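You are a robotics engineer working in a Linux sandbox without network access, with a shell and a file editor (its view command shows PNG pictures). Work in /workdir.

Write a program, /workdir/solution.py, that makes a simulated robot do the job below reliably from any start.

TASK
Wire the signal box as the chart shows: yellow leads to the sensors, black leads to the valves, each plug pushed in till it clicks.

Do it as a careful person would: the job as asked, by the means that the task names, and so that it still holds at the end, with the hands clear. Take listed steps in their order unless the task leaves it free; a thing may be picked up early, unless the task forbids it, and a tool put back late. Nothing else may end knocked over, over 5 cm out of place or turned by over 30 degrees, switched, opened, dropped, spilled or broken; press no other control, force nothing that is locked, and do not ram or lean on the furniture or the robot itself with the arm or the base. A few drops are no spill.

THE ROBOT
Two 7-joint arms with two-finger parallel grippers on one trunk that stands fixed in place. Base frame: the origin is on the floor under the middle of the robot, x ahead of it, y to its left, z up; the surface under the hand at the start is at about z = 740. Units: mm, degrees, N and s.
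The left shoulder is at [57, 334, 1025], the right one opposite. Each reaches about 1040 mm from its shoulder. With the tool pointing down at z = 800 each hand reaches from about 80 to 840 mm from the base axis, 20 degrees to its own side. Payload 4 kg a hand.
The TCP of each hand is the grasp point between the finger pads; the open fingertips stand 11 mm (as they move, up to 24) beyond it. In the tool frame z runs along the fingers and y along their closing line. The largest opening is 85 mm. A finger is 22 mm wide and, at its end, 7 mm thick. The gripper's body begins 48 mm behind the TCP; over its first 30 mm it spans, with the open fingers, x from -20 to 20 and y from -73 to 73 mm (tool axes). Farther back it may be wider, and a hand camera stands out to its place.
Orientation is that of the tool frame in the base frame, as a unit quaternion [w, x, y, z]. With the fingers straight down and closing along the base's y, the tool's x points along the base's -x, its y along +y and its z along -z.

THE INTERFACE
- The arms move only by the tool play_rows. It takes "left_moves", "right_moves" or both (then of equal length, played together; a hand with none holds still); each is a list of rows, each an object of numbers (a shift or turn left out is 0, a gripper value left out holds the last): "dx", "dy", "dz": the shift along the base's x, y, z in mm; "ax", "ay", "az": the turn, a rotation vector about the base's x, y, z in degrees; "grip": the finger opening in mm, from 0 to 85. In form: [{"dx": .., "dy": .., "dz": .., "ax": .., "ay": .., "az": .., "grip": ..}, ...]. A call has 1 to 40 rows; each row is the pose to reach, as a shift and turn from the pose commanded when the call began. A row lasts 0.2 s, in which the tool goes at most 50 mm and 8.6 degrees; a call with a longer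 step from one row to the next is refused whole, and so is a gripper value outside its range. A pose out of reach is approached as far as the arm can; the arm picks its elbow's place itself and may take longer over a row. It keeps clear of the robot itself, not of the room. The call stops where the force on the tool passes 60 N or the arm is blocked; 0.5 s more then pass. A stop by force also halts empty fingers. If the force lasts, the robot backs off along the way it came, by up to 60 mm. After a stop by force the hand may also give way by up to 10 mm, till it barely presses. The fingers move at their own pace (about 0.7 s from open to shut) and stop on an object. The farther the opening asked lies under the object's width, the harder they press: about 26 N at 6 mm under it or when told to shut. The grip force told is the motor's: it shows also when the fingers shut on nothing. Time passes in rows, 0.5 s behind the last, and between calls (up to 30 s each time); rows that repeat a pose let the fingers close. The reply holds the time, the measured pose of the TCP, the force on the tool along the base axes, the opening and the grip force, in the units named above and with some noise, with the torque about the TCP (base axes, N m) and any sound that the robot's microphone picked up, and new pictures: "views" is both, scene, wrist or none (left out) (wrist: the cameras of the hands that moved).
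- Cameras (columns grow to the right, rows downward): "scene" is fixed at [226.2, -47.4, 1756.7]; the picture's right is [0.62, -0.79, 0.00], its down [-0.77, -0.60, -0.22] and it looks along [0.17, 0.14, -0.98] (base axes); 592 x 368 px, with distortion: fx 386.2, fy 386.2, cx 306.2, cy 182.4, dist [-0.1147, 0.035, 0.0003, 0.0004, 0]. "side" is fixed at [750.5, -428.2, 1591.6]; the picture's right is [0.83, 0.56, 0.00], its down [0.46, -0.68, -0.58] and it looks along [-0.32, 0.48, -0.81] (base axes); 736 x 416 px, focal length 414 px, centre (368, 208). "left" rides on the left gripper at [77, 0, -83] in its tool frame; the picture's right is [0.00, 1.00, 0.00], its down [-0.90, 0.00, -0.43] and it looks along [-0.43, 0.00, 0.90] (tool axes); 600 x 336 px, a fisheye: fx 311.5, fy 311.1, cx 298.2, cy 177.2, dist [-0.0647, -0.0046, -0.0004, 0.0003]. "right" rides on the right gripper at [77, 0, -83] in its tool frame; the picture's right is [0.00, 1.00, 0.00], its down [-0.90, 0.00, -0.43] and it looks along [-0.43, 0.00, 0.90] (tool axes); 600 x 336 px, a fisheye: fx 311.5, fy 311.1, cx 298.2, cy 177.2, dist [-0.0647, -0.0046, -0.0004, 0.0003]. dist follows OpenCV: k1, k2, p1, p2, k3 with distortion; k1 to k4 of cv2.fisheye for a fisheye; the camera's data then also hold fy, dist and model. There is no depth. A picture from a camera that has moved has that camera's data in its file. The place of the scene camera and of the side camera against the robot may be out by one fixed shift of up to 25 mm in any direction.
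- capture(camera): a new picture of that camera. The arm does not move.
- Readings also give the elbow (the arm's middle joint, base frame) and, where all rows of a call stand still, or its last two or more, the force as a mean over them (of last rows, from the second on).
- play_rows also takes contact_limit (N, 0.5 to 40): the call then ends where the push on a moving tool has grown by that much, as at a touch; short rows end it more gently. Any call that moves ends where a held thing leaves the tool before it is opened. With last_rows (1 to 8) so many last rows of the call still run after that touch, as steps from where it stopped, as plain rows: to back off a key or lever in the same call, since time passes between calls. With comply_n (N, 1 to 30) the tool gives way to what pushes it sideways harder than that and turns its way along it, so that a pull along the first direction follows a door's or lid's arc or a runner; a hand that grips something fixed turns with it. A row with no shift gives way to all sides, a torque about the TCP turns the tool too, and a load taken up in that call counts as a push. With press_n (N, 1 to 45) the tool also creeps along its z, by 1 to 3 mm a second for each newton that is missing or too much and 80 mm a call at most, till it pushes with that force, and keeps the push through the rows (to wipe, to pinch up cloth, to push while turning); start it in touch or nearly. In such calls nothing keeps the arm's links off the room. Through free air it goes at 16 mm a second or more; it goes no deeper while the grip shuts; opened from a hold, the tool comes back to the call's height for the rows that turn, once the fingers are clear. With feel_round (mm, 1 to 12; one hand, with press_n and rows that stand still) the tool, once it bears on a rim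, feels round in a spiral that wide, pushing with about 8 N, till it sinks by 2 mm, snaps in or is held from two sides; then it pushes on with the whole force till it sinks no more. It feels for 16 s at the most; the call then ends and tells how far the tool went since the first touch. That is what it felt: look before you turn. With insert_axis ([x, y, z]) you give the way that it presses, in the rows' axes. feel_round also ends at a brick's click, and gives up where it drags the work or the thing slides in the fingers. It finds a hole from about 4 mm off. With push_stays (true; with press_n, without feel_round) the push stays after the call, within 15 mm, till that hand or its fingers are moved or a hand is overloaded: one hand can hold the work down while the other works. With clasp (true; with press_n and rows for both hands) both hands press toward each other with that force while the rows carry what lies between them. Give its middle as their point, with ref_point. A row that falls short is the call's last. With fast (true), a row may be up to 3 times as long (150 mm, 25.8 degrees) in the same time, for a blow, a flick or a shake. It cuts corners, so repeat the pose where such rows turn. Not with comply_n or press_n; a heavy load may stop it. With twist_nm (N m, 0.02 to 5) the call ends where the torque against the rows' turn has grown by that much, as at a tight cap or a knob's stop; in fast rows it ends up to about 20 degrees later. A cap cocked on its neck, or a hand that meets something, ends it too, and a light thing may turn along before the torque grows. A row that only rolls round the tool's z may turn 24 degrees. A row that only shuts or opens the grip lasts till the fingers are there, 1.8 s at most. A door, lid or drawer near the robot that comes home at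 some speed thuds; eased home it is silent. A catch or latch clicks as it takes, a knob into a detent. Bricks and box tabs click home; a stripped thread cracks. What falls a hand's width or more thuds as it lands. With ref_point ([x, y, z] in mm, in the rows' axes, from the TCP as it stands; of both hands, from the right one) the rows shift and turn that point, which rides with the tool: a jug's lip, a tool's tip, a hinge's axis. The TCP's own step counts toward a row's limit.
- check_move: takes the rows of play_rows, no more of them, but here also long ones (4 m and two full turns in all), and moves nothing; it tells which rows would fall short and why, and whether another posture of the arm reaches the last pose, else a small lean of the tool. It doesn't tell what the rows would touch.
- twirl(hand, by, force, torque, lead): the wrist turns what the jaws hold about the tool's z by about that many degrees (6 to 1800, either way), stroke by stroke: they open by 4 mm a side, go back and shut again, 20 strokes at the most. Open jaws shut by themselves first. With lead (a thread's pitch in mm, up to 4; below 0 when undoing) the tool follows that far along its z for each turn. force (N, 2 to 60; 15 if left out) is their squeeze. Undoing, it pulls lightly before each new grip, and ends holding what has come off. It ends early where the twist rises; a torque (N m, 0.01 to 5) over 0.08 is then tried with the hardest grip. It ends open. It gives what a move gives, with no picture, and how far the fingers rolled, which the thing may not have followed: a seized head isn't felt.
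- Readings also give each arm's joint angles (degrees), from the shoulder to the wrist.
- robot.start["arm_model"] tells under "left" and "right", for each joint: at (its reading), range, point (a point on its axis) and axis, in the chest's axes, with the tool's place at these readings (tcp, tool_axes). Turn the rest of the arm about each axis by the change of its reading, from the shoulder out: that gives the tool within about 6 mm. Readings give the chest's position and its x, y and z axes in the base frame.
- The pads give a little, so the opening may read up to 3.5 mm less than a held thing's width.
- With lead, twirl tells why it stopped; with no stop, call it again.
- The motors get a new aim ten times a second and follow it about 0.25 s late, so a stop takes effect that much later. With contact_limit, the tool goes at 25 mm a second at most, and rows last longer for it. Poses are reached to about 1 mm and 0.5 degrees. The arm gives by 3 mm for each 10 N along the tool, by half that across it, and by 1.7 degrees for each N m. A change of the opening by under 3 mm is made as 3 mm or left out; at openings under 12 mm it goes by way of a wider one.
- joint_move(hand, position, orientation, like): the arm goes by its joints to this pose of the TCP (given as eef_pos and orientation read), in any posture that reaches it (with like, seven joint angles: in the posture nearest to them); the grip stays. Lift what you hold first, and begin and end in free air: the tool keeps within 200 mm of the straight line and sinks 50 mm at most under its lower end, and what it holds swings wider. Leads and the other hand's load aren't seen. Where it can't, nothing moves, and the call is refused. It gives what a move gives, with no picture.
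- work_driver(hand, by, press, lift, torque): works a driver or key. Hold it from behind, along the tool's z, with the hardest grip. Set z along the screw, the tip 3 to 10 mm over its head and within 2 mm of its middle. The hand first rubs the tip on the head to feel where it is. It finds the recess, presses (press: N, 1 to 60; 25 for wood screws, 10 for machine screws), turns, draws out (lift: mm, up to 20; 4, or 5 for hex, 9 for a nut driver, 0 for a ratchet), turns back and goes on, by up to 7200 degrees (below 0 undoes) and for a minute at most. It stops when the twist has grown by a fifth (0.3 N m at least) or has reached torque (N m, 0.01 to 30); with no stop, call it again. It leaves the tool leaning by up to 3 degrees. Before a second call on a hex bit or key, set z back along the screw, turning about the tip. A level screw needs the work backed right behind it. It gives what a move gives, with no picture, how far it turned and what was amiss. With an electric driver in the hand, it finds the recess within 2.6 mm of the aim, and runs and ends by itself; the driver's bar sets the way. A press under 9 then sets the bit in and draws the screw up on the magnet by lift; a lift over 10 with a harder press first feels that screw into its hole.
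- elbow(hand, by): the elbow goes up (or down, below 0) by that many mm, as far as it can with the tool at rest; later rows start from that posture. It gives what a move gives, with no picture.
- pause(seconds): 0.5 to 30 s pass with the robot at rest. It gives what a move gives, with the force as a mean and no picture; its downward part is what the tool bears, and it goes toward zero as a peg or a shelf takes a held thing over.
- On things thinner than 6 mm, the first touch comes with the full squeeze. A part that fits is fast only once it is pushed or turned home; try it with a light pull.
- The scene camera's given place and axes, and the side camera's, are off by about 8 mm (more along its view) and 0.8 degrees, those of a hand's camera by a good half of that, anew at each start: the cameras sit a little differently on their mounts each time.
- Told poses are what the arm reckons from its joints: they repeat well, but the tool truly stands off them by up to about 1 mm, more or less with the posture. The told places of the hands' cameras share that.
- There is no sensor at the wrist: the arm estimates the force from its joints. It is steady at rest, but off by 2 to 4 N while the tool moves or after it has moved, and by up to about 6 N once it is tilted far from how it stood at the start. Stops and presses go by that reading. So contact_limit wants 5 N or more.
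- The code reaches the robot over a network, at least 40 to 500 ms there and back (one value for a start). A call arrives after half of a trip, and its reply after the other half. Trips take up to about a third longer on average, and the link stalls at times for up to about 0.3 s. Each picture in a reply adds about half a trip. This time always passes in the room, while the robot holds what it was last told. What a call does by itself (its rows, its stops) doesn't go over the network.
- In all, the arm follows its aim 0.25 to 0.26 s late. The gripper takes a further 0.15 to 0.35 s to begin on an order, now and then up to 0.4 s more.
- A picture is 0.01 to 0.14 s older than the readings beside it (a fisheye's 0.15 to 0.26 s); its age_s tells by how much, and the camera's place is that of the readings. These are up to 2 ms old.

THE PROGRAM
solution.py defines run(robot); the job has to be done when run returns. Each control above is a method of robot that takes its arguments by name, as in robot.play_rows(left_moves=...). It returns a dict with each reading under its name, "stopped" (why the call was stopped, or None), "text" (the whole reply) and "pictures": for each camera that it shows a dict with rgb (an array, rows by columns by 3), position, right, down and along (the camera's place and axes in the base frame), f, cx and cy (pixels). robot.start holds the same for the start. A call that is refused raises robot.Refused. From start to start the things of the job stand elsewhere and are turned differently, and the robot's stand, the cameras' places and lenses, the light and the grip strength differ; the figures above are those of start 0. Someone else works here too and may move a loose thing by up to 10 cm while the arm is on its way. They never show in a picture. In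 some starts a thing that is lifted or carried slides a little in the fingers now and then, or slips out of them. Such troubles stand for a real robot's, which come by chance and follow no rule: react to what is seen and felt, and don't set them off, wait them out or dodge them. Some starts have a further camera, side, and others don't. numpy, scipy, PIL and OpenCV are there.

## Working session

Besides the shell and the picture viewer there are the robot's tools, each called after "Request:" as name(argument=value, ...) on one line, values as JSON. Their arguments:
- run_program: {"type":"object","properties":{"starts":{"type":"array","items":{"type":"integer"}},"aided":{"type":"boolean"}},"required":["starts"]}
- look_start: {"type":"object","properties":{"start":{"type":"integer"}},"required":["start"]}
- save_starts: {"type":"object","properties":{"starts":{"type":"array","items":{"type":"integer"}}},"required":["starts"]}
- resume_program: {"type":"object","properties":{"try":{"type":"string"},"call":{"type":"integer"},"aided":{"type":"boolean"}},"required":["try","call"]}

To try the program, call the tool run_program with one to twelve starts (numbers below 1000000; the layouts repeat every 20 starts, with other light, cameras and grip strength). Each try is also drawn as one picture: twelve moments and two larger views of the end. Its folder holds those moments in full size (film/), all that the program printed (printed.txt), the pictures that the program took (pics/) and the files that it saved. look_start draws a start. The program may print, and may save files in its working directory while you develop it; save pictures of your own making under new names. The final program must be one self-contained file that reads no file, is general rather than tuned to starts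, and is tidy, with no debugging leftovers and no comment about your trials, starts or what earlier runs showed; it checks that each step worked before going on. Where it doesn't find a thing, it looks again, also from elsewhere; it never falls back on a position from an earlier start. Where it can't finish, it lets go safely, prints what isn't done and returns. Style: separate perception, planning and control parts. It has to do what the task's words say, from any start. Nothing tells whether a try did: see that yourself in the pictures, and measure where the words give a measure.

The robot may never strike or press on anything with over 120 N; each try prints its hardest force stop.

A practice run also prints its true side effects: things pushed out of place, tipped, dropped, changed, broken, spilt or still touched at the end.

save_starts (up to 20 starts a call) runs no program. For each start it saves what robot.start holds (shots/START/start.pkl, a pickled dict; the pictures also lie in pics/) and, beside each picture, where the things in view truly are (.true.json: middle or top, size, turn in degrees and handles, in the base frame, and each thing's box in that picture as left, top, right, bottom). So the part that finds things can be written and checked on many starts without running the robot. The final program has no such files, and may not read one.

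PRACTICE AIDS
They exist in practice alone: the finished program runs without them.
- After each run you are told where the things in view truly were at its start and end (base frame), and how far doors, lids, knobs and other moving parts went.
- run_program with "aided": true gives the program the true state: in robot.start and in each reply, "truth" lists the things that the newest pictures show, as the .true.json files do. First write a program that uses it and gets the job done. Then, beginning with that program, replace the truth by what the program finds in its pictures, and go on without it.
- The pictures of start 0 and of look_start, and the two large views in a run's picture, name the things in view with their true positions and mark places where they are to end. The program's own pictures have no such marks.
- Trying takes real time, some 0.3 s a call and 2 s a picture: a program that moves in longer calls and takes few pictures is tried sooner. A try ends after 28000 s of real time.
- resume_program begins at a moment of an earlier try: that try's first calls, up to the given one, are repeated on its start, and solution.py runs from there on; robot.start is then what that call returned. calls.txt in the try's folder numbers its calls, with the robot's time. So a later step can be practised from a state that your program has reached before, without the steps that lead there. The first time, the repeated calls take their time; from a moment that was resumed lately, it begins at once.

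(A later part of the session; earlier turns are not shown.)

```bash
cd /workdir; cat src/e_plan.py src/f_ctrl.py src/z_dev.py; cat dev.py
```

```text
# =============================================================================
# Planning
# =============================================================================

GRASP_OPENING = 20.0
WRIST_BEHIND_TCP = 310.0


def laid_cable(rail, wire):
    """Roughly where the cable of a finished wire comes to lie."""
    first, second = SOCKETS[list(wire.sockets)]
    turn = np.linspace(0, np.pi, 80)
    depth = (CABLE_LENGTH - 0.55 * abs(first - second)) / 2
    return rail.point(-20 - (depth + 20) * np.sin(turn) ** 0.7, (first + second + (first - second) * np.cos(turn)) / 2)


def choose_step(rail, wires, leads):
    """The next (colour, plug, socket), or None. leads maps each colour to its unfinished leads.

    A lead that is half in comes first. New leads are given their wires, and their turns, so that
    the first plug has a short way and the finished cables cover few of the plugs still to come.
    """
    fresh, taken = [], set()
    for colour in COLOURS:
        for lead in leads[colour]:
            seated = [plug.socket for plug in lead if plug and plug.socket is not None]
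            loose = [plug for plug in lead if plug and plug.socket is None and plug.score > 0]
            taken.update(seated)
            if seated and loose:
                wire = next(wire for wire in wires if seated[0] in wire.sockets)
                return colour, loose[0], next(socket for socket in wire.sockets if socket != seated[0])
            if len(loose) == 2:
                fresh.append((colour, sorted(loose, key=lambda plug: -rail.local(plug.centre)[1])))

    @lru_cache(None)
    def cheapest(waiting, open_wires):
        best = (np.inf if waiting else 0.0, None)
        for index, wire in itertools.product(sorted(waiting), open_wires):
            colour, plugs = fresh[index]
            if colour != wire.colour:
                continue
            ways = [abs(rail.local(plug.centre)[1] - SOCKETS[socket]) for plug, socket in zip(plugs, wire.sockets)]
            cable = laid_cable(rail, wire)
            gaps = [distances(plug.centre[None], cable).min() for other in waiting - {index} for plug in fresh[other][1]]
            cost = (min(ways) / 70) ** 2 + 4 * np.exp(-(np.array(gaps) / 22) ** 2).sum()
            cost += cheapest(waiting - {index}, tuple(other for other in open_wires if other != wire))[0]
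            if cost < best[0]:
                best = cost, (colour, plugs[np.argmin(ways)], wire.sockets[np.argmin(ways)])
        return best

    return cheapest(frozenset(range(len(fresh))), tuple(wire for wire in wires if not taken & set(wire.sockets)))[1]


class Reach:
    """What one arm can do near the rail."""

    def __init__(self, start, hand):
        chest = np.array(start["chest position"]), np.array(start["chest axes"])
        shoulder, elbow, wrist = chest[0] + np.array(start["arm_model"][hand]["point"])[1::2] @ chest[1]
        self.shoulder = shoulder
        self.length = np.linalg.norm(elbow - shoulder) + np.linalg.norm(wrist - elbow)
        self.side = 1 if hand == "left" else -1

    def strain(self, pose, rail, opening):
        """0 for an easy pose, more for a stretched one; infinite out of reach or too near the rail."""
        spare = self.length - np.linalg.norm(pose.tcp - WRIST_BEHIND_TCP * pose.tool[:, 2] - self.shoulder)
        yaw = self.side * np.degrees(np.arctan2(-pose.tool[0, 1], pose.tool[1, 1]))
        corners = rail.local(pose.tcp + np.vstack(finger_hulls(opening)) @ pose.tool.T)
        room = np.maximum(-corners[:, 0], corners[:, 2] - RAIL_TOP).min()
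        if spare < 25 or not -55 < yaw < 150 or room < 1.5:
            return np.inf
        return (max(110 - spare, 0) / 30) ** 2 + (max(5 - room, 0) / 2) ** 2


def choose_roll(reach, rail, hold, socket):
    """The easiest roll of the hand about a held plug for pushing it into a socket: (strain, roll)."""
    return min((reach.strain(hold.pose(rail.seated(socket), roll), rail, GRASP_OPENING) + (roll / 10) ** 2, roll)
               for roll in range(-24, 25, 4))


def grasp_hold(plug, rail, pitch, gap=1.0):
    """The hold in which the fingertips, at that pitch, stay gap over what the plug lies on."""
    lean = np.radians(pitch)
    depth = fingertip(2 * BARREL_RADIUS) + (gap + 11 * abs(np.sin(lean)) - BARREL_RADIUS) / np.cos(lean)
    return Hold(np.array([-1.0, 0.0, depth]), pitch - plug.pitch)


def choose_grasp(reach, rail, plug, socket):
    """The easiest hold in which one arm can both take a plug and push it in: (strain, hold)."""
    options = []
    for pitch in range(-4, 21, 2):
        hold = grasp_hold(plug, rail, pitch)
        strain = reach.strain(hold.pose(plug), rail, GRASP_OPENING) + choose_roll(reach, rail, hold, socket)[0]
        options.append((strain + (pitch / 6) ** 2, hold))
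    return min(options, key=lambda option: option[0])


# =============================================================================
# Control
# =============================================================================

WIDE_OPEN = 85.0
TRAVEL_HEIGHT = 140.0       # of an empty hand's TCP, over the bench


class Trouble(Exception):
    """A step did not work out."""


class Arms:
    """Moves the two hands from pose to pose and keeps what they feel, hear and see."""

    def __init__(self, robot):
        self.robot, self.reading = robot, robot.start
        self.aim = {hand: self.pose(hand) for hand in HANDS}
        self.rail = dict.fromkeys(HANDS)
        self.mount = {}
        self.heard = ""
        for hand in HANDS:
            picture = robot.start["pictures"][hand]
            axes = np.array([picture[key] for key in ("right", "down", "along")])
            self.mount[hand] = np.r_[0.0, 0.0, 0.0, axes @ (picture["position"] - self.aim[hand].tcp)]

    def pose(self, hand):
        w, x, y, z = self.reading[hand + "_orientation"]
        return Pose(np.array(self.reading[hand + "_eef_pos"], float), Rotation.from_quat([x, y, z, w]).as_matrix())

    def opening(self, hand):
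        return self.reading[hand + "_width"]

    def force(self, hand):
        return np.array(self.reading.get(hand + "_mean force", self.reading[hand + "_wrist_force"]), float)

    def view(self, hand):
        return View(self.reading["pictures"][hand], self.pose(hand), self.opening(hand),
                    self.mount[hand], self.rail[hand])

    def play(self, paths, grip=None, step=40.0, rest=0, **options):
        """Takes each hand through its poses, then rests some rows; tells whether it was not stopped."""
        tracks = {}
        for hand, poses in paths.items():
            track = [self.aim[hand]]
            for goal in poses:
                start = track[-1]
                turn = Rotation.from_matrix(goal.tool @ start.tool.T).as_rotvec(degrees=True)
                count = int(max(np.linalg.norm(goal.tcp - start.tcp) / step, np.linalg.norm(turn) / 7)) + 1
                track += [Pose(start.tcp + (goal.tcp - start.tcp) * part,
                               Rotation.from_rotvec(turn * part, degrees=True).as_matrix() @ start.tool)
                          for part in np.arange(1, count + 1) / count]
            tracks[hand] = track[1:]
        length = max(map(len, tracks.values())) + rest
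        for first in range(0, length, 40):
            moves, last = {}, min(first + 40, length)
            for hand, track in tracks.items():
                poses = [track[min(index, len(track) - 1)] for index in range(first, last)]
                moves[hand + "_moves"] = [self.row(hand, pose, grip) for pose in poses]
                self.aim[hand] = poses[-1]
            self.reading = self.robot.play_rows(**moves, **(options if last == length else {**options, "views": "none"}))
            self.heard += str(self.reading.get("heard") or "")
            if self.reading["stopped"]:
                self.aim.update({hand: self.pose(hand) for hand in tracks})
                return False
        return True

    def row(self, hand, pose, grip):
        turn = Rotation.from_matrix(pose.tool @ self.aim[hand].tool.T).as_rotvec(degrees=True)
        row = dict(zip(("dx", "dy", "dz", "ax", "ay", "az"), map(float, [*(pose.tcp - self.aim[hand].tcp), *turn])))
        return row if grip is None else {**row, "grip": float(grip)}

    def go(self, paths, grip=None, step=40.0, look=False):
        """Like play, through free air: makes sure that the hands arrive. Gives their views if asked."""
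        for _ in range(3):
            self.play(paths, grip, step, rest=2 if look else 0, views="wrist" if look else "none")
            astray = [hand for hand, poses in paths.items() if np.linalg.norm(self.pose(hand).tcp - poses[-1].tcp) > 3]
            if not astray:
                return {hand: self.view(hand) for hand in paths} if look else None
            self.aim.update({hand: self.pose(hand) for hand in astray})
            paths = {hand: poses[-1:] for hand, poses in paths.items()}
        raise Trouble(f"the {astray[0]} hand does not get where it is sent")

    def over(self, hand, goal, height=BENCH_Z + TRAVEL_HEIGHT):
        """The path to a pose that first rises to that height, crosses, and then sinks."""
        start = self.aim[hand]
        if np.linalg.norm(goal.tcp[:2] - start.tcp[:2]) < 1:
            return [goal]
        return [pose.shifted(UP * (height - pose.tcp[2])) for pose in (start, goal) if pose.tcp[2] < height
                ] + [goal] if start.tcp[2] < height or goal.tcp[2] < height else [goal]

    def look(self, goals):
        return self.go({hand: self.over(hand, goal) for hand, goal in goals.items()}, WIDE_OPEN, look=True)

    def park(self, hand):
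        goal = Pose(np.array([420.0, 480.0 if hand == "left" else -480.0, 1080.0]), tool_frame())
        if np.linalg.norm(self.aim[hand].tcp - goal.tcp) > 5:
            self.go({hand: self.over(hand, goal)})


class Job:
    """Wires the box, one plug at a time."""

    # Hand poses as (ahead, left, up, yaw, pitch, roll) in the rail's axes; the right hand's are mirrored.
    SOCKET_VIEWS = ((-70, 250, 58, 0, 25, 0), (-50, 250, 38, 0, 12, -20), (-50, 150, 33, 25, 8, 0),
                    (-60, 150, 88, 0, 45, 0), (-70, 60, 58, -25, 25, 0), (-50, 60, 38, 0, 15, -20),
                    (-35, 120, 18, 0, 15, 0))
    LABEL_VIEWS = ((-25, 60, 100, 0, 20, 0), (-25, 255, 100, 0, 20, 0))
    CHART_VIEW = (-20, 0, 258, 0, 47, 0)

    def __init__(self, robot):
        self.arms = Arms(robot)
        self.reach = {hand: Reach(robot.start, hand) for hand in HANDS}
        self.wires = []
        self.leads = {colour: [] for colour in COLOURS}

    def viewpoint(self, hand, place):
        ahead, left, up, yaw, pitch, roll = place
        rail, side = self.arms.rail[hand], self.reach[hand].side
        return Pose(rail.point(ahead, side * left, up), tool_frame(rail.yaw + side * yaw, pitch, side * roll))

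    def prepare(self):
        """Finds the rail, calibrates both cameras on it and reads the chart."""
        arms = self.arms
        rail, match = locate_rail([arms.view(hand) for hand in HANDS])
        labels, charts = [], []
        for hand, other in (HANDS, HANDS[::-1]):
            arms.park(other)
            arms.rail[hand] = rail
            views = [arms.look({hand: self.viewpoint(hand, place)})[hand]
                     for place in self.SOCKET_VIEWS + self.LABEL_VIEWS]
            arms.rail[hand], arms.mount[hand], agreeing = calibrate(views, rail, arms.mount[hand])
            log(hand, match, agreeing, arms.rail[hand].origin, arms.rail[hand].yaw)
            labels += views[len(self.SOCKET_VIEWS):]
            charts.append(arms.look({hand: self.viewpoint(hand, self.CHART_VIEW)})[hand])
        readings = [read_chart(chart, labels) for chart in charts]
        log([([w.sockets for w in ws], m) for ws, m in readings])
        self.wires = max(readings, key=lambda reading: reading[1])[0]
        for wire in self.wires:
            self.leads[wire.colour].append((None, None))

    def unfinished(self, colour):
        return [lead for lead in self.leads[colour] if not all(plug and plug.socket is not None for plug in lead)]

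    def survey(self):
        """Looks over the whole bench and finds the unfinished leads again."""
        views = []
        for ahead, left, right in ((-112, 270, 90), (-112, 90, 270), (-300, 90, 270), (-300, 270, 90)):
            views += self.arms.look({hand: self.viewpoint(hand, (ahead, out, 150, 0, 8, 0))
                                     for hand, out in zip(HANDS, (left, right))}).values()
        for colour in COLOURS:
            open_leads = self.unfinished(colour)
            if open_leads:
                finished = [lead for lead in self.leads[colour] if lead not in open_leads]
                self.leads[colour] = finished + match_leads(views, colour, open_leads)
        note("survey", views=views, leads={c: list(l) for c, l in self.leads.items()})

    def update(self, colour, old, new):
        self.leads[colour] = [tuple(new if plug is old else plug for plug in lead) for lead in self.leads[colour]]

    def pick_up(self, hand, colour, plug, socket):
        arms, rail = self.arms, self.arms.rail[hand]
        hold = choose_grasp(self.reach[hand], rail, plug, socket)[1]
        hover = Hold(hold.centre, hold.pitch + 4).pose(plug).shifted(85 * UP)
        views = [arms.go({hand: arms.over(hand, hover.shifted(side * plug.axes[:, 1]), hover.tcp[2])},
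                         WIDE_OPEN, look=True)[hand] for side in (45, -45)]
        seen = fit_plug(views, colour, plug)
        note("close", views=views, colour=colour, guess=plug, seen=seen)
        if seen.score < 0.4:
            raise Trouble("the plug is not where it was")
        strain, hold = choose_grasp(self.reach[hand], rail, seen, socket)
        grasp = hold.pose(seen)
        arms.go({hand: [grasp.shifted(85 * UP), grasp.shifted(55 * UP)]}, GRASP_OPENING)
        arms.play({hand: [grasp.shifted(10 * UP)]}, step=15)
        before = arms.force(hand)
        arms.play({hand: [grasp]}, step=4, rest=2)
        log("down", arms.pose(hand).tcp - grasp.tcp, arms.force(hand) - before, "pitch", hold.pitch, strain)
        arms.play({hand: [grasp]}, 0, rest=6, views="wrist")
        note("gripped", views=[arms.view(hand)], colour=colour, hold=hold)
        log("width", arms.opening(hand))
        if not 10 < arms.opening(hand) < 14.5:
            arms.play({hand: [grasp]}, GRASP_OPENING + 4, rest=4)
            arms.play({hand: [grasp.shifted(60 * UP)]}, step=15)
            raise Trouble("the fingers did not close on the barrel")
        pose = arms.pose(hand)
        centre = (seen.centre - pose.tcp) @ pose.tool * [1, 0, 1]
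        return Hold(centre, hold.pitch)

    def push_in(self, hand, colour, hold, socket):
        arms, rail = self.arms, self.arms.rail[hand]
        roll = choose_roll(self.reach[hand], rail, hold, socket)[1]
        home, ahead = hold.pose(rail.seated(socket), roll), rail.axes[:, 0]
        before = home.shifted(-18 * ahead)
        way = np.linalg.norm(before.tcp - arms.aim[hand].tcp)
        path = arms.over(hand, before, home.tcp[2] + np.clip(0.4 * way, 35, 90))
        view = arms.go({hand: path}, step=20, look=True)[hand]
        note("before", views=[view], colour=colour, hold=hold, socket=socket)
        for left, up in ((0, 0), (0, 2), (0, -2), (2, 0), (-2, 0)):
            aim = home.shifted(rail.axes @ [0, left, up])
            arms.play({hand: [aim.shifted(-14 * ahead)]}, step=3, rest=2)
            idle, arms.heard = arms.force(hand), ""
            for over in range(0, 15, 2):
                arms.play({hand: [aim.shifted(over * ahead)]}, step=2.5, rest=2)
                push = (idle - arms.force(hand)) @ ahead
                short = (home.tcp - arms.pose(hand).tcp) @ ahead
                if arms.heard or abs(push) > 19:
                    break
            log("push", socket, (left, up), "roll", roll, "over", over, "short", short, "force", push, arms.heard)
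            if "snap" in arms.heard:
                arms.play({hand: [aim.shifted(-short * ahead)]}, step=2.5, rest=1)
                return True
        arms.play({hand: [before]}, step=3)
        return False

    def let_go(self, hand):
        arms = self.arms
        arms.play({hand: [arms.aim[hand]]}, GRASP_OPENING + 4, rest=4)
        arms.play({hand: [arms.aim[hand].shifted(50 * UP)]}, step=15)

    def plug_in(self, colour, plug, socket):
        arms = self.arms
        hand = min(HANDS, key=lambda hand: choose_grasp(self.reach[hand], arms.rail[hand], plug, socket)[0]
                   + abs(plug.centre[1] - self.reach[hand].shoulder[1]) / 1000)
        log("STEP", colour, arms.rail[hand].local(plug.centre), plug.yaw, plug.score, "to", socket, hand)
        arms.park(HANDS[hand == "left"])
        hold = self.pick_up(hand, colour, plug, socket)
        grasp = arms.aim[hand]
        if self.push_in(hand, colour, hold, socket):
            self.update(colour, plug, arms.rail[hand].seated(socket))
        else:
            arms.go({hand: arms.over(hand, grasp.shifted(UP), grasp.tcp[2] + 70)}, step=20)
        self.let_go(hand)

    def do(self):
        self.prepare()
        for _ in range(20):
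            self.survey()
            finished = {plug.socket for colour in COLOURS for lead in self.leads[colour]
                        if lead not in self.unfinished(colour) for plug in lead}
            step = choose_step(self.arms.rail["left"], [wire for wire in self.wires if wire.sockets[0] not in finished],
                               {colour: self.unfinished(colour) for colour in COLOURS})
            if step is None:
                break
            try:
                self.plug_in(*step)
            except Trouble as trouble:
                log("TROUBLE", trouble)
        for hand in HANDS:
            self.arms.park(hand)


def run(robot):
    Job(robot).do()


# ---- development only ----
import pickle, traceback, os
_LOG = []; _CALLS = []; _NOTES = []
def _fmt(x):
    if isinstance(x, np.ndarray): return "[" + " ".join("%.1f" % v for v in x.ravel()) + "]"
    if isinstance(x, (float, np.floating)): return "%.2f" % x
    return str(x)
def log(*a): _LOG.append("%3d " % len(_CALLS) + " ".join(map(_fmt, a))); open("log.txt", "a").write(_LOG[-1] + "\n")
def _plain(x):
    if isinstance(x, View):
        return dict(kind="View", png=cv2.imencode(".png", x.rgb.astype(np.uint8))[1], focal=x.focal, middle=x.middle, lens=x.lens, told_axes=x.told_axes,
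                    pose=_plain(x.pose), opening=x.opening, axes=x.axes, position=x.position, rail=_plain(x.rail))
    if hasattr(x, "__dataclass_fields__"): return dict(kind=type(x).__name__, **{k: _plain(getattr(x, k)) for k in x.__dataclass_fields__})
    if isinstance(x, dict): return {k: _plain(v) for k, v in x.items()}
    if isinstance(x, (list, tuple)): return type(x)(_plain(v) for v in x)
    return x
def note(tag, **k):
    with open("notes.pkl", "ab") as f: pickle.dump(dict(tag=tag, call=len(_CALLS), truths=[c.get("truth") for c in _CALLS[-4:]], **_plain(k)), f)
class _Rec:
    def __init__(s, r): s.r = r; s.start = r.start; s.Refused = r.Refused
    def __getattr__(s, n):
        def f(**k):
            out = getattr(s.r, n)(**k)
            _CALLS.append({a: b for a, b in out.items() if a not in ("pictures", "arm_model")}); _CALLS[-1]["args"] = k
            if out.get("stopped"): log("stopped", out["stopped"])
            if out.get("heard") and "snap" not in str(out["heard"]): log("HEARD", out["heard"])
            return out
        return f
_run = run
def run(robot):
    try: _run(_Rec(robot))
    except Exception: log(traceback.format_exc()); print(traceback.format_exc()[-600:])
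    pickle.dump(_CALLS, open("calls.pkl", "wb"))
    print("time", _CALLS[-1].get("time"), "snaps", sum("snap" in l for l in _LOG), "troubles", sum("TROUBLE" in l for l in _LOG))
import sys, glob, types, pickle, numpy as np, cv2
def load():
    src=''.join(open(f).read() for f in sorted(glob.glob('/workdir/src/[a-y]_*.py')))
    open('/workdir/main.py','w').write(src.rstrip()+'\n')
    import importlib, main
    return main
M=load()
from scipy.spatial.transform import Rotation as Rot
def qR(q): return Rot.from_quat([q[1],q[2],q[3],q[0]]).as_matrix()
def mount0(start,h):
    p=start['pictures'][h]; A=np.array([p['right'],p['down'],p['along']])
    return np.array([0,0,0,*(A@(np.array(p['position'])-start[h+'_eef_pos']))])
def dataset(s):
    d=pickle.load(open(f'/workdir/runs/006_start{s}/data.pkl','rb')); st=pickle.load(open(f'/workdir/shots/{s}/start.pkl','rb'))
    m={h:mount0(st,h) for h in M.HANDS}
    rail,sc=M.locate_rail([M.View(st['pictures'][h],np.array(st[h+'_eef_pos']),qR(st[h+'_orientation']),85,m[h]) for h in M.HANDS])
    V=[M.View(x['pic'],np.array(x['pos']),qR(x['quat']),85,m[x['hand']]) for x in d['data']]
    rails={}
    for h in M.HANDS:
        r,mm,n=M.calibrate([v for v,x in zip(V,d['data']) if x['hand']==h and x['tag'] in('cal','label')],rail,m[h])
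        rails[h]=r
        for v,x in zip(V,d['data']):
            if x['hand']==h: v.place(mm,r)
        print(s,h,round(float(sc),2),n,np.round(r.origin,2),round(r.yaw,2),np.round(np.degrees(mm[:3]),2),np.round(mm[3:]-m[h][3:],2))
    return V,rails,d['data']
def draw(views,plugs,paths=(),extra=None):
    ims={c:M.BenchMap(views,c,6.5) for c in M.COLOURS}
    y,k=ims['yellow'].tint,ims['black'].tint
    im=np.dstack([255*(1-np.maximum(y,k)),255*(1-k)-40*y*(1-k),255*(1-k)-20*y*(1-k)]); im[~ims['yellow'].seen]=200
    im=im.astype(np.uint8); b=ims['yellow']
    for p in plugs:
        a,t=b.cell(p.point(np.array([0,35.])))[:,::-1].astype(int)
        cv2.line(im,tuple(a),tuple(t),(0,0,255),1); cv2.putText(im,'%.2f'%p.score,tuple(a+[8,0]),0,.4,(255,0,0),1)
    for i,q in enumerate(paths):
        cv2.polylines(im,[q[:,::-1].round().astype(np.int32)],False,[(0,0,255),(0,160,0),(255,0,0),(255,0,255)][i%4],1)
    return im
def thaw(x):
    if isinstance(x,dict):
        k=x.get('kind'); d={a:thaw(b) for a,b in x.items() if a!='kind'}
        if k=='View':
            v=M.View.__new__(M.View); v.__dict__.update(d); v.rgb=cv2.imdecode(d['png'],1).astype(np.float32); return v
        if k: return getattr(M,k)(**{a:b for a,b in d.items() if a in getattr(M,k).__dataclass_fields__})
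        return d
    if isinstance(x,(list,tuple)): return type(x)(thaw(v) for v in x)
    return x
def notes(run,tag=None,calls=None):
    with open(f'/workdir/runs/{run}/notes.pkl','rb') as f:
        while True:
            try: n=pickle.load(f)
            except EOFError: return
            if (tag is None or n['tag'] in tag) and (calls is None or n['call'] in calls):
                t=n.pop('truths'); n=thaw(n); n['truths']=t; yield n
def calls(run): return pickle.load(open(f'/workdir/runs/{run}/calls.pkl','rb'))
def topview(views,x0=-330,half=400,h=6.5):
    a,l=np.meshgrid(np.arange(10,x0,-1.),np.arange(half,-half,-1.),indexing='ij'); tot=0;W=1e-12
    for v in views:
        P=v.rail.point(a,l,h-42); r=v.position-P; w=(200*r[...,2]/(r**2).sum(-1))**16*v.sample(v.sharp,P)
        tot=tot+w[...,None]*v.sample(v.balanced,P); W=W+w
    return np.clip(tot/W[...,None]*[185,150,110],0,255)[...,::-1].astype(np.uint8).copy()
def grid(ims,cols):
    H=max(i.shape[0] for i in ims); W=max(i.shape[1] for i in ims); rows=(len(ims)+cols-1)//cols
    o=np.zeros((H*rows,W*cols,3),np.uint8)
    for k,i in enumerate(ims):
        r,c=divmod(k,cols); o[r*H:r*H+i.shape[0],c*W:c*W+i.shape[1]]=i
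    cv2.imwrite('/workdir/tmp/a.png',o)
def true_plug(truths,near,maxd=15):
    best=None
    for T in truths[::-1]:
        for t in T or []:
            if 'plug' in t['name']:
                d=np.linalg.norm(np.array(t['centre'])-near)
                if d<maxd and (best is None or d<best[0]-1e-9): best=(d,t)
        if best: return best[1]
def crop(v,p,S=3.0,hw=45,hh=62,model=True,gamma=.7,more=()):
    c=v.project(p.centre).round().astype(int); x0,y0=c[0]-hw,c[1]-hh
    im=cv2.getRectSubPix(v.rgb,(2*hw+1,2*hh+1),(float(c[0]),float(c[1])))[...,::-1]
    im=cv2.resize(255*(im/255)**gamma,None,fx=S,fy=S,interpolation=cv2.INTER_CUBIC).clip(0,255).astype(np.uint8)
    for q,col in ([(p,(0,0,255))] if model else [])+list(more):
        t=np.linspace(0,2*np.pi,17)
        for s,r in((26.5,1.75),(17.5,6),(11.5,6.5),(-11.5,6.5),(-21.5,3)):
            for u in (v.project(q.point(s,r*np.cos(t),r*np.sin(t)))-[x0,y0]+.5)*S-.5: cv2.circle(im,tuple(u.round().astype(int)),1,col,-1)
    return im[::-1,::-1].copy()
```

```bash
cd /workdir; ls; ls runs; cat runs/008_start0/log.txt; cat sv.py ih.py cl.py t5.py; nproc; free -m
```

```text
__pycache__
build.sh
caltest.py
cl.py
dev.py
griptest.py
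ih.py
lib.py
main.py
meas.py
meas2.py
meas3.py
pics
railtest.py
runs
shots
show.py
solution.py
src
start0
summ.py
sv.py
t1.py
t2.py
t3.py
t4.py
t5.py
t6.py
tmp
up.py
002_start0
003_start0
004_start0
005_start0
006_start0
006_start12
006_start4
006_start9
007_start0
008_start0
008_start4
008_start9
 10 left 0.85 67 [580.5 -9.6 782.4] 0.02
 21 right 0.85 62 [581.1 -10.5 782.1] -0.05
 22 [([(0, 5), (1, 7), (2, 4), (3, 6), (9, 11), (10, 12), (8, 13)], np.float32(0.37038326)), ([(0, 5), (1, 7), (2, 4), (3, 6), (9, 11), (10, 12), (8, 13)], np.float32(0.34356022))]
 26 STEP yellow [-31.0 253.0 -35.5] 0.02 1.21 to 3 left
 32 down [-0.5 -0.3 -0.1] [-2.6 2.1 2.9] pitch -1.26 0.00
 33 width 12.80
 39 push 3 (0, 0) roll 0 over 6 short -0.90 force 11.35 snap
 46 STEP yellow [-18.8 194.9 -35.2] 20.02 1.13 to 6 right
 52 HEARD pop
 52 down [-0.1 0.1 0.2] [3.3 -0.5 -12.3] pitch 17.01 10.08
 53 width 12.80
 61 push 6 (0, 0) roll 0 over 10 short 4.15 force 21.00 
 67 push 6 (0, 2) roll 0 over 8 short -0.45 force 12.32 snap
 74 STEP yellow [-107.0 88.0 -35.5] 20.02 1.67 to 4 left
 80 down [0.4 -0.5 -0.3] [0.9 1.6 -0.2] pitch -1.47 0.00
 81 width 12.80
 87 push 4 (0, 0) roll 0 over 6 short -0.21 force 11.00 snap
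 94 STEP yellow [-69.0 195.0 -35.5] 30.02 1.56 to 2 left
100 down [-0.4 -0.0 -0.4] [0.3 0.6 0.1] pitch -1.17 0.00
101 width 12.80
107 push 2 (0, 0) roll 0 over 6 short -1.11 force 12.55 snap
114 STEP yellow [-110.0 340.0 -35.5] -9.98 1.70 to 0 left
120 down [-0.5 -0.6 0.2] [2.0 -0.2 1.1] pitch -0.35 0.00
121 width 12.80
127 push 0 (0, 0) roll 0 over 6 short -0.44 force 13.66 snap
134 STEP yellow [-109.0 176.0 -35.5] -49.98 1.63 to 5 left
140 down [-0.1 -0.4 0.1] [-2.1 -3.0 2.2] pitch -1.47 0.00
141 width 12.80
146 push 5 (0, 0) roll 0 over 4 short -0.35 force 11.37 snap
153 STEP yellow [-37.5 -43.1 -35.2] 0.02 1.38 to 7 right
159 down [-0.4 0.6 -0.1] [-0.5 -0.2 0.4] pitch -1.22 0.00
160 width 12.80
166 push 7 (0, 0) roll 0 over 6 short 0.20 force 13.36 snap
173 STEP yellow [-32.0 7.0 -35.5] -9.98 0.99 to 1 left
179 down [0.4 -2.9 7.1] [0.2 -0.2 10.6] pitch 2.19 0.00
180 width 10.40
181 HEARD pop
183 TROUBLE the left hand does not get where it is sent
188 STEP yellow [-61.0 301.0 -35.5] 50.02 1.61 to 1 left
194 down [0.0 -0.1 0.1] [2.6 1.8 -0.4] pitch -0.44 0.00
195 width 12.80
200 push 1 (0, 0) roll 0 over 4 short 0.10 force 6.48 snap
207 STEP black [-172.2 -316.3 -35.2] -39.98 1.56 to 13 right
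213 down [0.4 0.5 0.4] [-1.3 -1.2 1.4] pitch -0.58 0.00
214 width 12.80
220 push 13 (0, 0) roll 0 over 6 short -0.74 force 11.35 snap
227 STEP black [-87.3 -222.2 -35.2] 10.02 1.35 to 8 right
232 stopped stopped in row 4 (right hand): the force on the tool passed its limit at 60 N (the readings are from after the stop); the commanded pose is now the measured one
233 down [1.9 -0.1 5.3] [-1.8 0.5 10.6] pitch -2.02 0.00
234 width 10.40
235 stopped stopped in row 3 (right hand): the held thing left the tool; the commanded pose is now the measured one
245 push 8 (0, 0) roll 0 over 14 short -4.65 force 18.94 
254 push 8 (0, 2) roll 0 over 14 short -4.65 force 19.99 
263 push 8 (0, -2) roll 0 over 14 short -4.35 force 16.85 
272 push 8 (2, 0) roll 0 over 14 short -4.55 force 18.28 
281 push 8 (-2, 0) roll 0 over 14 short -4.46 force 18.99 
285 stopped stopped in row 1 (right hand): the force on the tool passed its limit at 72 N (the readings are from after the stop); the commanded pose is now the measured one
285 TROUBLE the right hand does not get where it is sent
289 STEP black [-84.3 -221.2 -35.2] 10.02 1.48 to 8 right
294 TROUBLE the right hand does not get where it is sent
298 STEP black [-85.3 -221.2 -35.2] 10.02 1.51 to 8 right
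303 TROUBLE the right hand does not get where it is sent
307 STEP black [-84.3 -221.2 -35.2] 10.02 1.47 to 8 right
312 TROUBLE the right hand does not get where it is sent
316 STEP black [-84.3 -221.2 -35.2] 10.02 1.47 to 8 right
321 TROUBLE the right hand does not get where it is sent
325 STEP black [-84.3 -221.2 -35.2] 10.02 1.50 to 8 right
330 TROUBLE the right hand does not get where it is sent
334 STEP black [-84.3 -221.2 -35.2] 10.02 1.49 to 8 right
339 TROUBLE the right hand does not get where it is sent
343 STEP black [-84.3 -221.2 -35.2] 10.02 1.45 to 8 right
348 TROUBLE the right hand does not get where it is sent
352 STEP black [-84.3 -221.2 -35.2] 10.02 1.47 to 8 right
357 TROUBLE the right hand does not get where it is sent
361 STEP black [-84.3 -221.2 -35.2] 10.02 1.51 to 8 right
366 TROUBLE the right hand does not get where it is sent
369 Traceback (most recent call last):
  File "solution.py", line 1041, in run
    try: _run(_Rec(robot))
         ~~~~^^^^^^^^^^^^^
  File "solution.py", line 1008, in run
    Job(robot).do()
    ~~~~~~~~~~~~~^^
  File "solution.py", line 1004, in do
    self.arms.park(hand)
    ~~~~~~~~~~~~~~^^^^^^
  File "solution.py", line 853, in park
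    self.go({hand: self.over(hand, goal)})
    ~~~~~~~^^^^^^^^^^^^^^^^^^^^^^^^^^^^^^^
  File "solution.py", line 837, in go
    raise Trouble(f"the {astray[0]} hand does not get where it is sent")
<run_path>.Trouble: the right hand does not get where it is sent

from dev import *
# sv.py cols run:call,call[:centre] ...   (top views of surveys)
ims=[]
for a in sys.argv[2:]:
  run,cs,*rest=a.split(':'); cs=range(*map(int,cs.split('-'))) if '-' in cs else [int(c) for c in cs.split(',')]
  for n in notes(run,['survey'],cs):
    im=topview(n['views'],-300,450); r=n['views'][0].rail
    for c in n['leads']:
        for k,lead in enumerate(n['leads'][c]):
            for p in lead:
                if p is None: continue
                q=r.local(p.centre); cv2.putText(im,str(k)+('?' if p.score==0 else ''),(int(450-q[1])+7,int(10-q[0])+4),0,.4,(255,0,0) if p.socket is None else (0,0,255),1)
    mid=int(rest[0]) if rest else {'yellow':170,'black':-170}.get(n.get('colour'))
    if mid is not None: im=im[:,450-mid-250:450-mid+250].copy()
    cv2.putText(im,run.split('start')[1]+':%d'%n['call'],(3,300),0,.5,(0,0,0),1); ims.append(im)
grid(ims,int(sys.argv[1]))
from dev import *
# ih.py tag run:call ...   crops of in-hand pictures
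ims=[]
for a in sys.argv[2:]:
    run,cs=a.split(':'); cs=[int(c) for c in cs.split(',')]
    for n in notes(run,sys.argv[1].split(','),cs):
        for v in n['views']:
            if n['tag']=='close': c=v.project(n['seen'].centre).astype(int); x0,y0=c[0]-55,c[1]-75
            else: x0,y0=int(v.middle[0])-55,336-150
            im=v.rgb[max(y0,0):y0+150,max(x0,0):x0+110][::-1,::-1,::-1]
            im=cv2.resize(255*(im/255)**.75,None,fx=2.6,fy=2.6,interpolation=cv2.INTER_CUBIC).clip(0,255).astype(np.uint8)
            cv2.putText(im,run[-3:]+' %d'%n['call'],(3,15),0,.5,(0,0,255),1); ims.append(im)
grid(ims,6)
from dev import *
C=calls(sys.argv[1]); h=sys.argv[2]
for i in range(int(sys.argv[3]),int(sys.argv[4])+1):
    c=C[i-1]; m=c['args'].get(h+'_moves')
    if not m: continue
    r=m[-1]; R=qR(c[h+'_orientation'])@np.diag([-1,1,-1]); e=Rot.from_matrix(R).as_euler('ZYX',degrees=True)
    print(i,c['time'],len(m),[round(r.get(k,0)) for k in('dx','dy','dz','ax','ay','az')],c[h+'_eef_pos'],np.round(e*[1,-1,1]).astype(int).tolist(),'F',c[h+'_wrist_force'],'w',c[h+'_width'],*([np.round(c[h+'_joint angles']).astype(int).tolist()] if len(sys.argv)>5 else []),(c['stopped'] or '')[:70],c.get('heard') or '')
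from dev import *
for r in ('008_start0','008_start4','008_start9'):
    seen=set()
    for n in notes(r,['close','gripped','before']):
        if n['tag']=='close':
            p=n['seen']; t=true_plug(n['truths'],p.centre)
            if t is None: print(r[-1],n['call'],'none',round(p.score,2)); continue
            e=(p.point(2.5)-t['centre'])@M.frame(p.yaw)
            print(); print(r[-1],n['call'],n['colour'][0],'err',np.round(e,1),'yaw %.1f'%((p.yaw-t['yaw']+180)%180-90),'pitch %.1f'%p.pitch,t.get('tilt'),t['foot_top_z'],'sc %.2f'%p.score,end=' | ')
        else:
            v=n['views'][0]; p=n['hold'].plug(v.pose); t=true_plug(n['truths'][-1:],p.centre)
            if t: print(n['tag'][0],np.round((p.point(2.5)-t['centre'])@M.frame(p.yaw),1),t.get('tilt'),end=' ')
print(v.focal)
2
               total        used        free      shared  buff/cache   available
Mem:            3984         348        3543          13         324        3636
Swap:              0           0           0
```

```bash
cd /workdir; cat runs/008_start4/log.txt; cat runs/008_start9/log.txt; cat shots/0/pics/000_scene.true.json | head -c 2500
```

```text
 10 left 0.56 69 [730.5 -60.3 782.4] -0.11
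 21 right 0.56 61 [730.1 -58.4 782.0] 0.23
 22 [([(0, 5), (1, 7), (2, 4), (3, 6), (9, 11), (10, 12), (8, 13)], np.float32(0.44381142)), ([(0, 5), (1, 7), (2, 4), (3, 6), (9, 11), (10, 12), (8, 13)], np.float32(0.46998692))]
 26 STEP yellow [-122.0 237.0 -35.5] 29.89 1.65 to 2 left
 32 down [-0.1 -0.4 -0.2] [0.1 0.0 0.1] pitch 5.50 1.53
 33 width 12.90
 38 push 2 (0, 0) roll -4 over 4 short -0.04 force 11.40 snap
 45 STEP yellow [-42.0 209.0 -35.5] 19.89 1.19 to 4 left
 51 down [-0.1 -0.2 -0.1] [-0.8 -1.9 -5.3] pitch 8.35 3.25
 52 width 12.90
 58 push 4 (0, 0) roll -8 over 6 short 3.78 force 20.19 
 63 push 4 (0, 2) roll -8 over 6 short -0.42 force 11.58 snap
 70 STEP black [-135.9 -226.0 -35.2] 19.89 1.56 to 12 right
 76 down [0.2 -0.0 0.6] [1.3 0.4 1.7] pitch 2.93 0.89
 77 width 12.90
 83 push 12 (0, 0) roll 0 over 6 short -0.90 force 11.97 snap
 90 STEP black [-136.5 -156.0 -35.2] 9.89 1.36 to 10 right
 93 TROUBLE the plug is not where it was
 97 STEP black [-101.5 -152.2 -35.2] 19.89 1.34 to 10 right
100 TROUBLE the plug is not where it was
104 STEP black [-94.5 -149.3 -35.2] 19.89 1.41 to 10 right
110 down [-0.3 0.6 0.4] [1.2 -1.1 1.5] pitch 2.58 3.27
111 width 12.90
115 push 10 (0, 0) roll 4 over 2 short 7.02 force 20.30 
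118 push 10 (0, 2) roll 4 over 2 short 7.23 force 20.51 
122 push 10 (0, -2) roll 4 over 4 short 6.73 force 24.00 
125 push 10 (2, 0) roll 4 over 2 short 7.42 force 19.88 
128 push 10 (-2, 0) roll 4 over 2 short 7.04 force 21.17 
136 STEP black [-91.5 -145.3 -35.2] 9.89 1.62 to 10 right
142 down [0.2 0.4 3.5] [-3.1 0.4 5.2] pitch 5.53 0.96
143 width 12.90
149 push 10 (0, 0) roll 4 over 6 short -0.93 force 11.43 snap
156 STEP black [-78.8 -39.4 -35.2] 39.89 1.57 to 9 right
162 down [-0.3 0.2 0.0] [1.4 -0.6 -0.8] pitch 4.67 2.30
163 width 12.90
169 push 9 (0, 0) roll 4 over 6 short -0.52 force 12.63 snap
176 STEP black [-28.0 -73.0 -35.5] 39.89 1.30 to 11 left
180 TROUBLE the left hand does not get where it is sent
184 STEP black [-28.0 -73.0 -35.5] 39.89 1.33 to 11 left
188 TROUBLE the left hand does not get where it is sent
192 STEP black [-28.0 -73.0 -35.5] 39.89 1.30 to 11 left
196 TROUBLE the left hand does not get where it is sent
200 STEP black [-26.0 -74.0 -35.5] 39.89 1.31 to 11 left
204 TROUBLE the left hand does not get where it is sent
208 STEP black [-27.0 -73.0 -35.5] 39.89 1.30 to 11 left
212 TROUBLE the left hand does not get where it is sent
216 STEP black [-27.0 -73.0 -35.5] 39.89 1.30 to 11 left
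220 TROUBLE the left hand does not get where it is sent
224 STEP black [-28.0 -73.0 -35.5] 39.89 1.33 to 11 left
228 TROUBLE the left hand does not get where it is sent
232 STEP black [-28.0 -73.0 -35.5] 39.89 1.35 to 11 left
236 TROUBLE the left hand does not get where it is sent
240 STEP black [-28.0 -73.0 -35.5] 39.89 1.35 to 11 left
244 TROUBLE the left hand does not get where it is sent
248 STEP black [-27.0 -73.0 -35.5] 39.89 1.32 to 11 left
252 TROUBLE the left hand does not get where it is sent
256 STEP black [-28.0 -73.0 -35.5] 39.89 1.31 to 11 left
260 TROUBLE the left hand does not get where it is sent
264 STEP black [-27.0 -73.0 -35.5] 39.89 1.31 to 11 left
268 TROUBLE the left hand does not get where it is sent
 10 left 0.74 68 [680.6 -109.5 781.9] 0.08
 21 right 0.74 62 [680.7 -110.1 782.2] 0.05
 22 [([(0, 5), (1, 7), (2, 4), (3, 6), (9, 11), (10, 12), (8, 13)], np.float32(0.3816042)), ([(0, 5), (1, 7), (2, 4), (3, 6), (9, 11), (10, 12), (8, 13)], np.float32(0.35341597))]
 26 STEP yellow [-41.2 76.5 -35.8] 20.08 1.59 to 6 right
 32 down [0.0 0.3 0.1] [-0.7 0.2 0.2] pitch 2.92 0.97
 33 width 12.90
 39 push 6 (0, 0) roll 4 over 6 short -0.20 force 11.86 snap
 46 STEP yellow [-50.0 132.0 -35.5] 20.08 1.58 to 3 left
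 52 down [-0.2 -0.2 0.2] [0.7 -0.8 0.1] pitch 3.09 0.80
 53 width 12.90
 59 push 3 (0, 0) roll -4 over 6 short -1.07 force 10.51 snap
 66 STEP yellow [-48.0 252.0 -35.5] 10.08 1.46 to 2 left
 72 down [0.0 0.4 0.2] [1.1 0.8 0.3] pitch 1.63 0.21
 73 width 12.90
 78 push 2 (0, 0) roll 0 over 4 short -0.14 force 10.10 snap
 85 STEP yellow [-63.0 75.0 -35.5] -29.92 1.53 to 4 left
 91 down [0.8 -0.1 -0.1] [0.6 0.8 0.0] pitch 7.46 1.41
 92 width 12.90
 97 push 4 (0, 0) roll -4 over 4 short 0.59 force 10.81 snap
104 STEP yellow [-31.0 375.0 -35.5] -9.92 1.53 to 0 left
110 down [0.3 -0.0 -0.1] [0.3 0.3 -1.4] pitch -2.03 0.01
111 width 12.90
116 push 0 (0, 0) roll 0 over 4 short -0.38 force 8.78 snap
123 STEP yellow [-23.0 257.0 -35.5] -9.92 1.25 to 5 left
129 down [0.3 0.3 0.5] [0.2 -0.3 0.9] pitch 6.80 3.14
130 width 12.90
136 push 5 (0, 0) roll -8 over 6 short -1.24 force 11.29 snap
143 STEP yellow [-129.1 -52.5 -35.8] -19.92 1.51 to 7 right
149 down [0.3 1.4 9.2] [-4.3 1.3 15.8] pitch 1.76 0.37
150 width 4.30
152 TROUBLE the fingers did not close on the barrel
156 STEP yellow [-129.1 -51.5 -35.8] -19.92 1.52 to 7 right
162 down [0.1 2.9 7.3] [-4.2 1.5 13.5] pitch 2.56 0.30
163 width 12.10
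169 push 7 (0, 0) roll 4 over 6 short 4.69 force 21.53 
171 stopped stopped in row 4 (right hand): the held thing left the tool; the commanded pose is now the measured one
178 push 7 (0, 2) roll 4 over 14 short -7.61 force 12.98 
187 push 7 (0, -2) roll 4 over 14 short -7.51 force 14.74 
196 push 7 (2, 0) roll 4 over 14 short -7.81 force 12.74 
205 push 7 (-2, 0) roll 4 over 14 short -7.51 force 13.25 
213 STEP black [-128.1 -78.5 -35.8] -9.92 1.61 to 10 right
219 down [-0.1 -0.3 3.3] [-2.4 -0.4 6.4] pitch -0.67 0.00
220 width 12.90
226 push 10 (0, 0) roll 0 over 6 short -0.56 force 11.81 snap
233 STEP black [-93.0 -199.5 -35.8] -9.92 1.25 to 12 right
239 down [0.3 0.3 2.3] [-1.1 0.1 4.5] pitch -5.17 0.42
240 width 12.90
243 push 12 (0, 0) roll 0 over 0 short 11.77 force 20.89 
246 push 12 (0, 2) roll 0 over 2 short 7.57 force 21.12 
248 push 12 (0, -2) roll 0 over 0 short 10.17 force 22.87 
251 push 12 (2, 0) roll 0 over 2 short 6.07 force 19.56 
255 push 12 (-2, 0) roll 0 over 4 short 2.67 force 14.59 snap
262 STEP yellow [-24.1 -15.5 -35.8] 0.08 1.36 to 7 right
268 down [0.4 0.3 2.2] [-1.3 -1.2 2.8] pitch 1.39 0.42
269 width 12.90
272 push 7 (0, 0) roll 4 over 0 short 9.22 force 20.25 
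276 push 7 (0, 2) roll 4 over 4 short 0.62 force 9.36 snap
283 STEP yellow [-20.0 12.0 -35.5] -9.92 1.14 to 1 left
289 HEARD pop
289 down [0.6 -0.6 1.8] [2.2 5.4 -6.8] pitch 10.39 6.49
290 width 0.00
292 TROUBLE the fingers did not close on the barrel
296 STEP yellow [-23.1 -28.5 -35.8] -9.92 1.24 to 1 right
302 down [0.9 0.7 3.7] [-4.1 1.2 9.6] pitch 8.30 10.82
303 width 11.30
304 stopped stopped in row 3 (right hand): the held thing left the tool; the commanded pose is now the measured one
314 push 1 (0, 0) roll 20 over 14 short -6.89 force 8.82 
323 push 1 (0, 2) roll 20 over 14 short -6.79 force 12.36 
332 push 1 (0, -2) roll 20 over 14 short -6.89 force 11.62 
341 push 1 (2, 0) roll 20 over 14 short -6.79 force 13.44 
350 push 1 (-2, 0) roll 20 over 14 short -6.98 force 15.14 
354 TROUBLE the right hand does not get where it is sent
359 STEP yellow [-23.1 -29.5 -35.8] -9.92 1.33 to 1 right
365 down [0.5 -0.0 3.6] [0.0 -1.7 2.2] pitch 9.49 10.08
366 width 12.50
367 stopped stopped in row 29 (right hand): the held thing left the tool; the commanded pose is now the measured one
376 push 1 (0, 0) roll 20 over 14 short -7.49 force 10.58 
385 push 1 (0, 2) roll 20 over 14 short -7.29 force 10.98 
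394 push 1 (0, -2) roll 20 over 14 short -7.38 force 13.02 
403 push 1 (2, 0) roll 20 over 14 short -7.49 force 12.20 
412 push 1 (-2, 0) roll 20 over 14 short -7.28 force 12.04 
420 STEP yellow [-67.0 294.0 -35.5] 60.08 1.65 to 1 left
426 down [-0.2 -0.0 -0.3] [0.5 -0.6 -1.3] pitch 1.33 0.00
427 width 12.90
432 push 1 (0, 0) roll 0 over 4 short -0.03 force 9.39 snap
439 STEP black [-138.9 -258.5 -35.8] 10.08 1.61 to 13 right
445 down [-0.4 -0.3 0.2] [0.8 0.5 0.1] pitch -2.29 0.04
446 width 12.90
451 push 13 (0, 0) roll 0 over 4 short -0.63 force 9.98 snap
458 STEP black [-131.0 -224.5 -35.8] 40.08 1.26 to 8 right
464 down [1.9 0.3 7.6] [-1.0 0.9 10.3] pitch -1.46 0.88
465 width 13.70
466 HEARD pop
475 push 8 (0, 0) roll 4 over 14 short -4.32 force 23.21 
484 push 8 (0, 2) roll 4 over 14 short -4.52 force 22.51 
492 push 8 (0, -2) roll 4 over 12 short -4.32 force 19.00 
501 push 8 (2, 0) roll 4 over 14 short -4.22 force 21.00 
509 push 8 (-2, 0) roll 4 over 12 short -4.52 force 20.30 
517 STEP black [-137.0 -194.0 -35.5] 70.08 1.22 to 8 left
521 TROUBLE the left hand does not get where it is sent
525 STEP black [-137.0 -194.0 -35.5] 70.08 1.20 to 8 left
529 TROUBLE the left hand does not get where it is sent
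533 STEP black [-137.0 -194.0 -35.5] 70.08 1.22 to 8 left
537 TROUBLE the left hand does not get where it is sent
{"time_s": 0.0, "things": [{"name": "yellow lead", "centre": [346.0, 329.0, 743.0], "corners": [[270.0, 366.0, 742.0], [255.0, 333.0, 742.0], [442.0, 285.0, 746.0], [451.0, 334.0, 746.0]], "top_z": 746.0, "box": [197, 108, 259, 163]}, {"name": "yellow plug", "centre": [472.0, 330.0, 746.0], "size": [13.0, 13.0, 48.0], "yaw": -101.0, "tilt": 90, "foot_top_z": [740.0, 753.0], "box": [248, 97, 261, 109]}, {"name": "yellow plug", "centre": [463.0, 281.0, 746.0], "size": [13.0, 13.0, 48.0], "yaw": -101.0, "tilt": 90, "foot_top_z": [740.0, 753.0], "box": [258, 109, 273, 121]}, {"name": "yellow lead", "centre": [424.0, 228.0, 743.0], "corners": [[344.0, 256.0, 742.0], [333.0, 221.0, 742.0], [524.0, 194.0, 746.0], [528.0, 244.0, 746.0]], "top_z": 746.0, "box": [245, 106, 304, 165]}, {"name": "yellow plug", "centre": [549.0, 242.0, 746.0], "size": [13.0, 13.0, 48.0], "yaw": -95.0, "tilt": 90, "foot_top_z": [740.0, 753.0], "box": [290, 94, 303, 107]}, {"name": "yellow plug", "centre": [545.0, 193.0, 746.0], "size": [13.0, 13.0, 48.0], "yaw": -95.0, "tilt": 90, "foot_top_z": [740.0, 753.0], "box": [303, 106, 315, 118]}, {"name": "yellow lead", "centre": [349.0, 58.0, 743.0], "corners": [[435.0, 118.0, 746.0], [262.0, 43.0, 742.0], [275.0, 10.0, 742.0], [453.0, 71.0, 746.0]], "top_z": 746.0, "box": [285, 158, 324, 232]}, {"name": "yellow plug", "centre": [455.0, 126.0, 746.0], "size": [13.0, 13.0, 48.0], "yaw": -69.0, "tilt": 90, "foot_top_z": [740.0, 753.0], "box": [304, 143, 313, 159]}, {"name": "yellow plug", "centre": [473.0, 79.0, 746.0], "size": [13.0, 13.0, 48.0], "yaw": -69.0, "tilt": 90, "foot_top_z": [740.0, 753.0], "box": [323, 147, 330, 164]}, {"name": "yellow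 lead", "centre": [418.0, -35.0, 743.0], "corners": [[519.0, -5.0, 746.0], [331.0, -22.0, 742.0], [333.0, -58.0, 742.0], [521.0, -55.0, 746.0]], "top_z": 746.0, "box": [323, 162, 378, 230]}, {"name": "yellow plug", "centre": [541.0, -4.0, 746.0], "size": [13.0, 13.0, 48.0], "yaw": -87.0, "tilt": 90, "foot_top_z": [740.0, 753.0], "box": [360, 148, 371, 163]}, {"name": "yellow plug", "centre": [543.0, -54.0, 746.0], "size": [13.0, 13.0, 48.0], "yaw": -87.0, "tilt": 90, "foot_top_z": [740.0, 753.0], "box": [376, 158, 387, 172]}, {"name": "black lead", "centre": [383.0, -128.0, 743.0], "corners": [[485.0, -102.0, 746.0], [295.0, -115.0, 742.0], [296.0, -146.0, 742.0], [485.0, -152.0, 746.0]], "top_z": 746.0, "box": [342, 193, 399, 262]}, {"name": "black plug", "centre": [507.0, -102.0, 746.0], "size": [13
```

View /workdir/start0/pics/000_side.png

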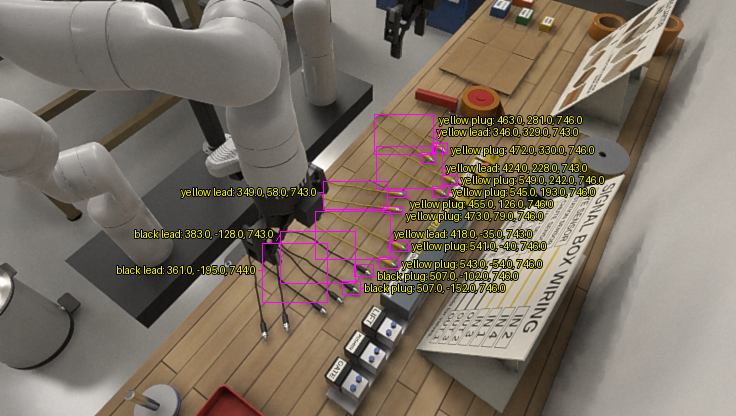

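```bash
cd /workdir; pip list 2>/dev/null | head -40; python sv.py 3 008_start9:20-300:100
```

```text
(no output)
```

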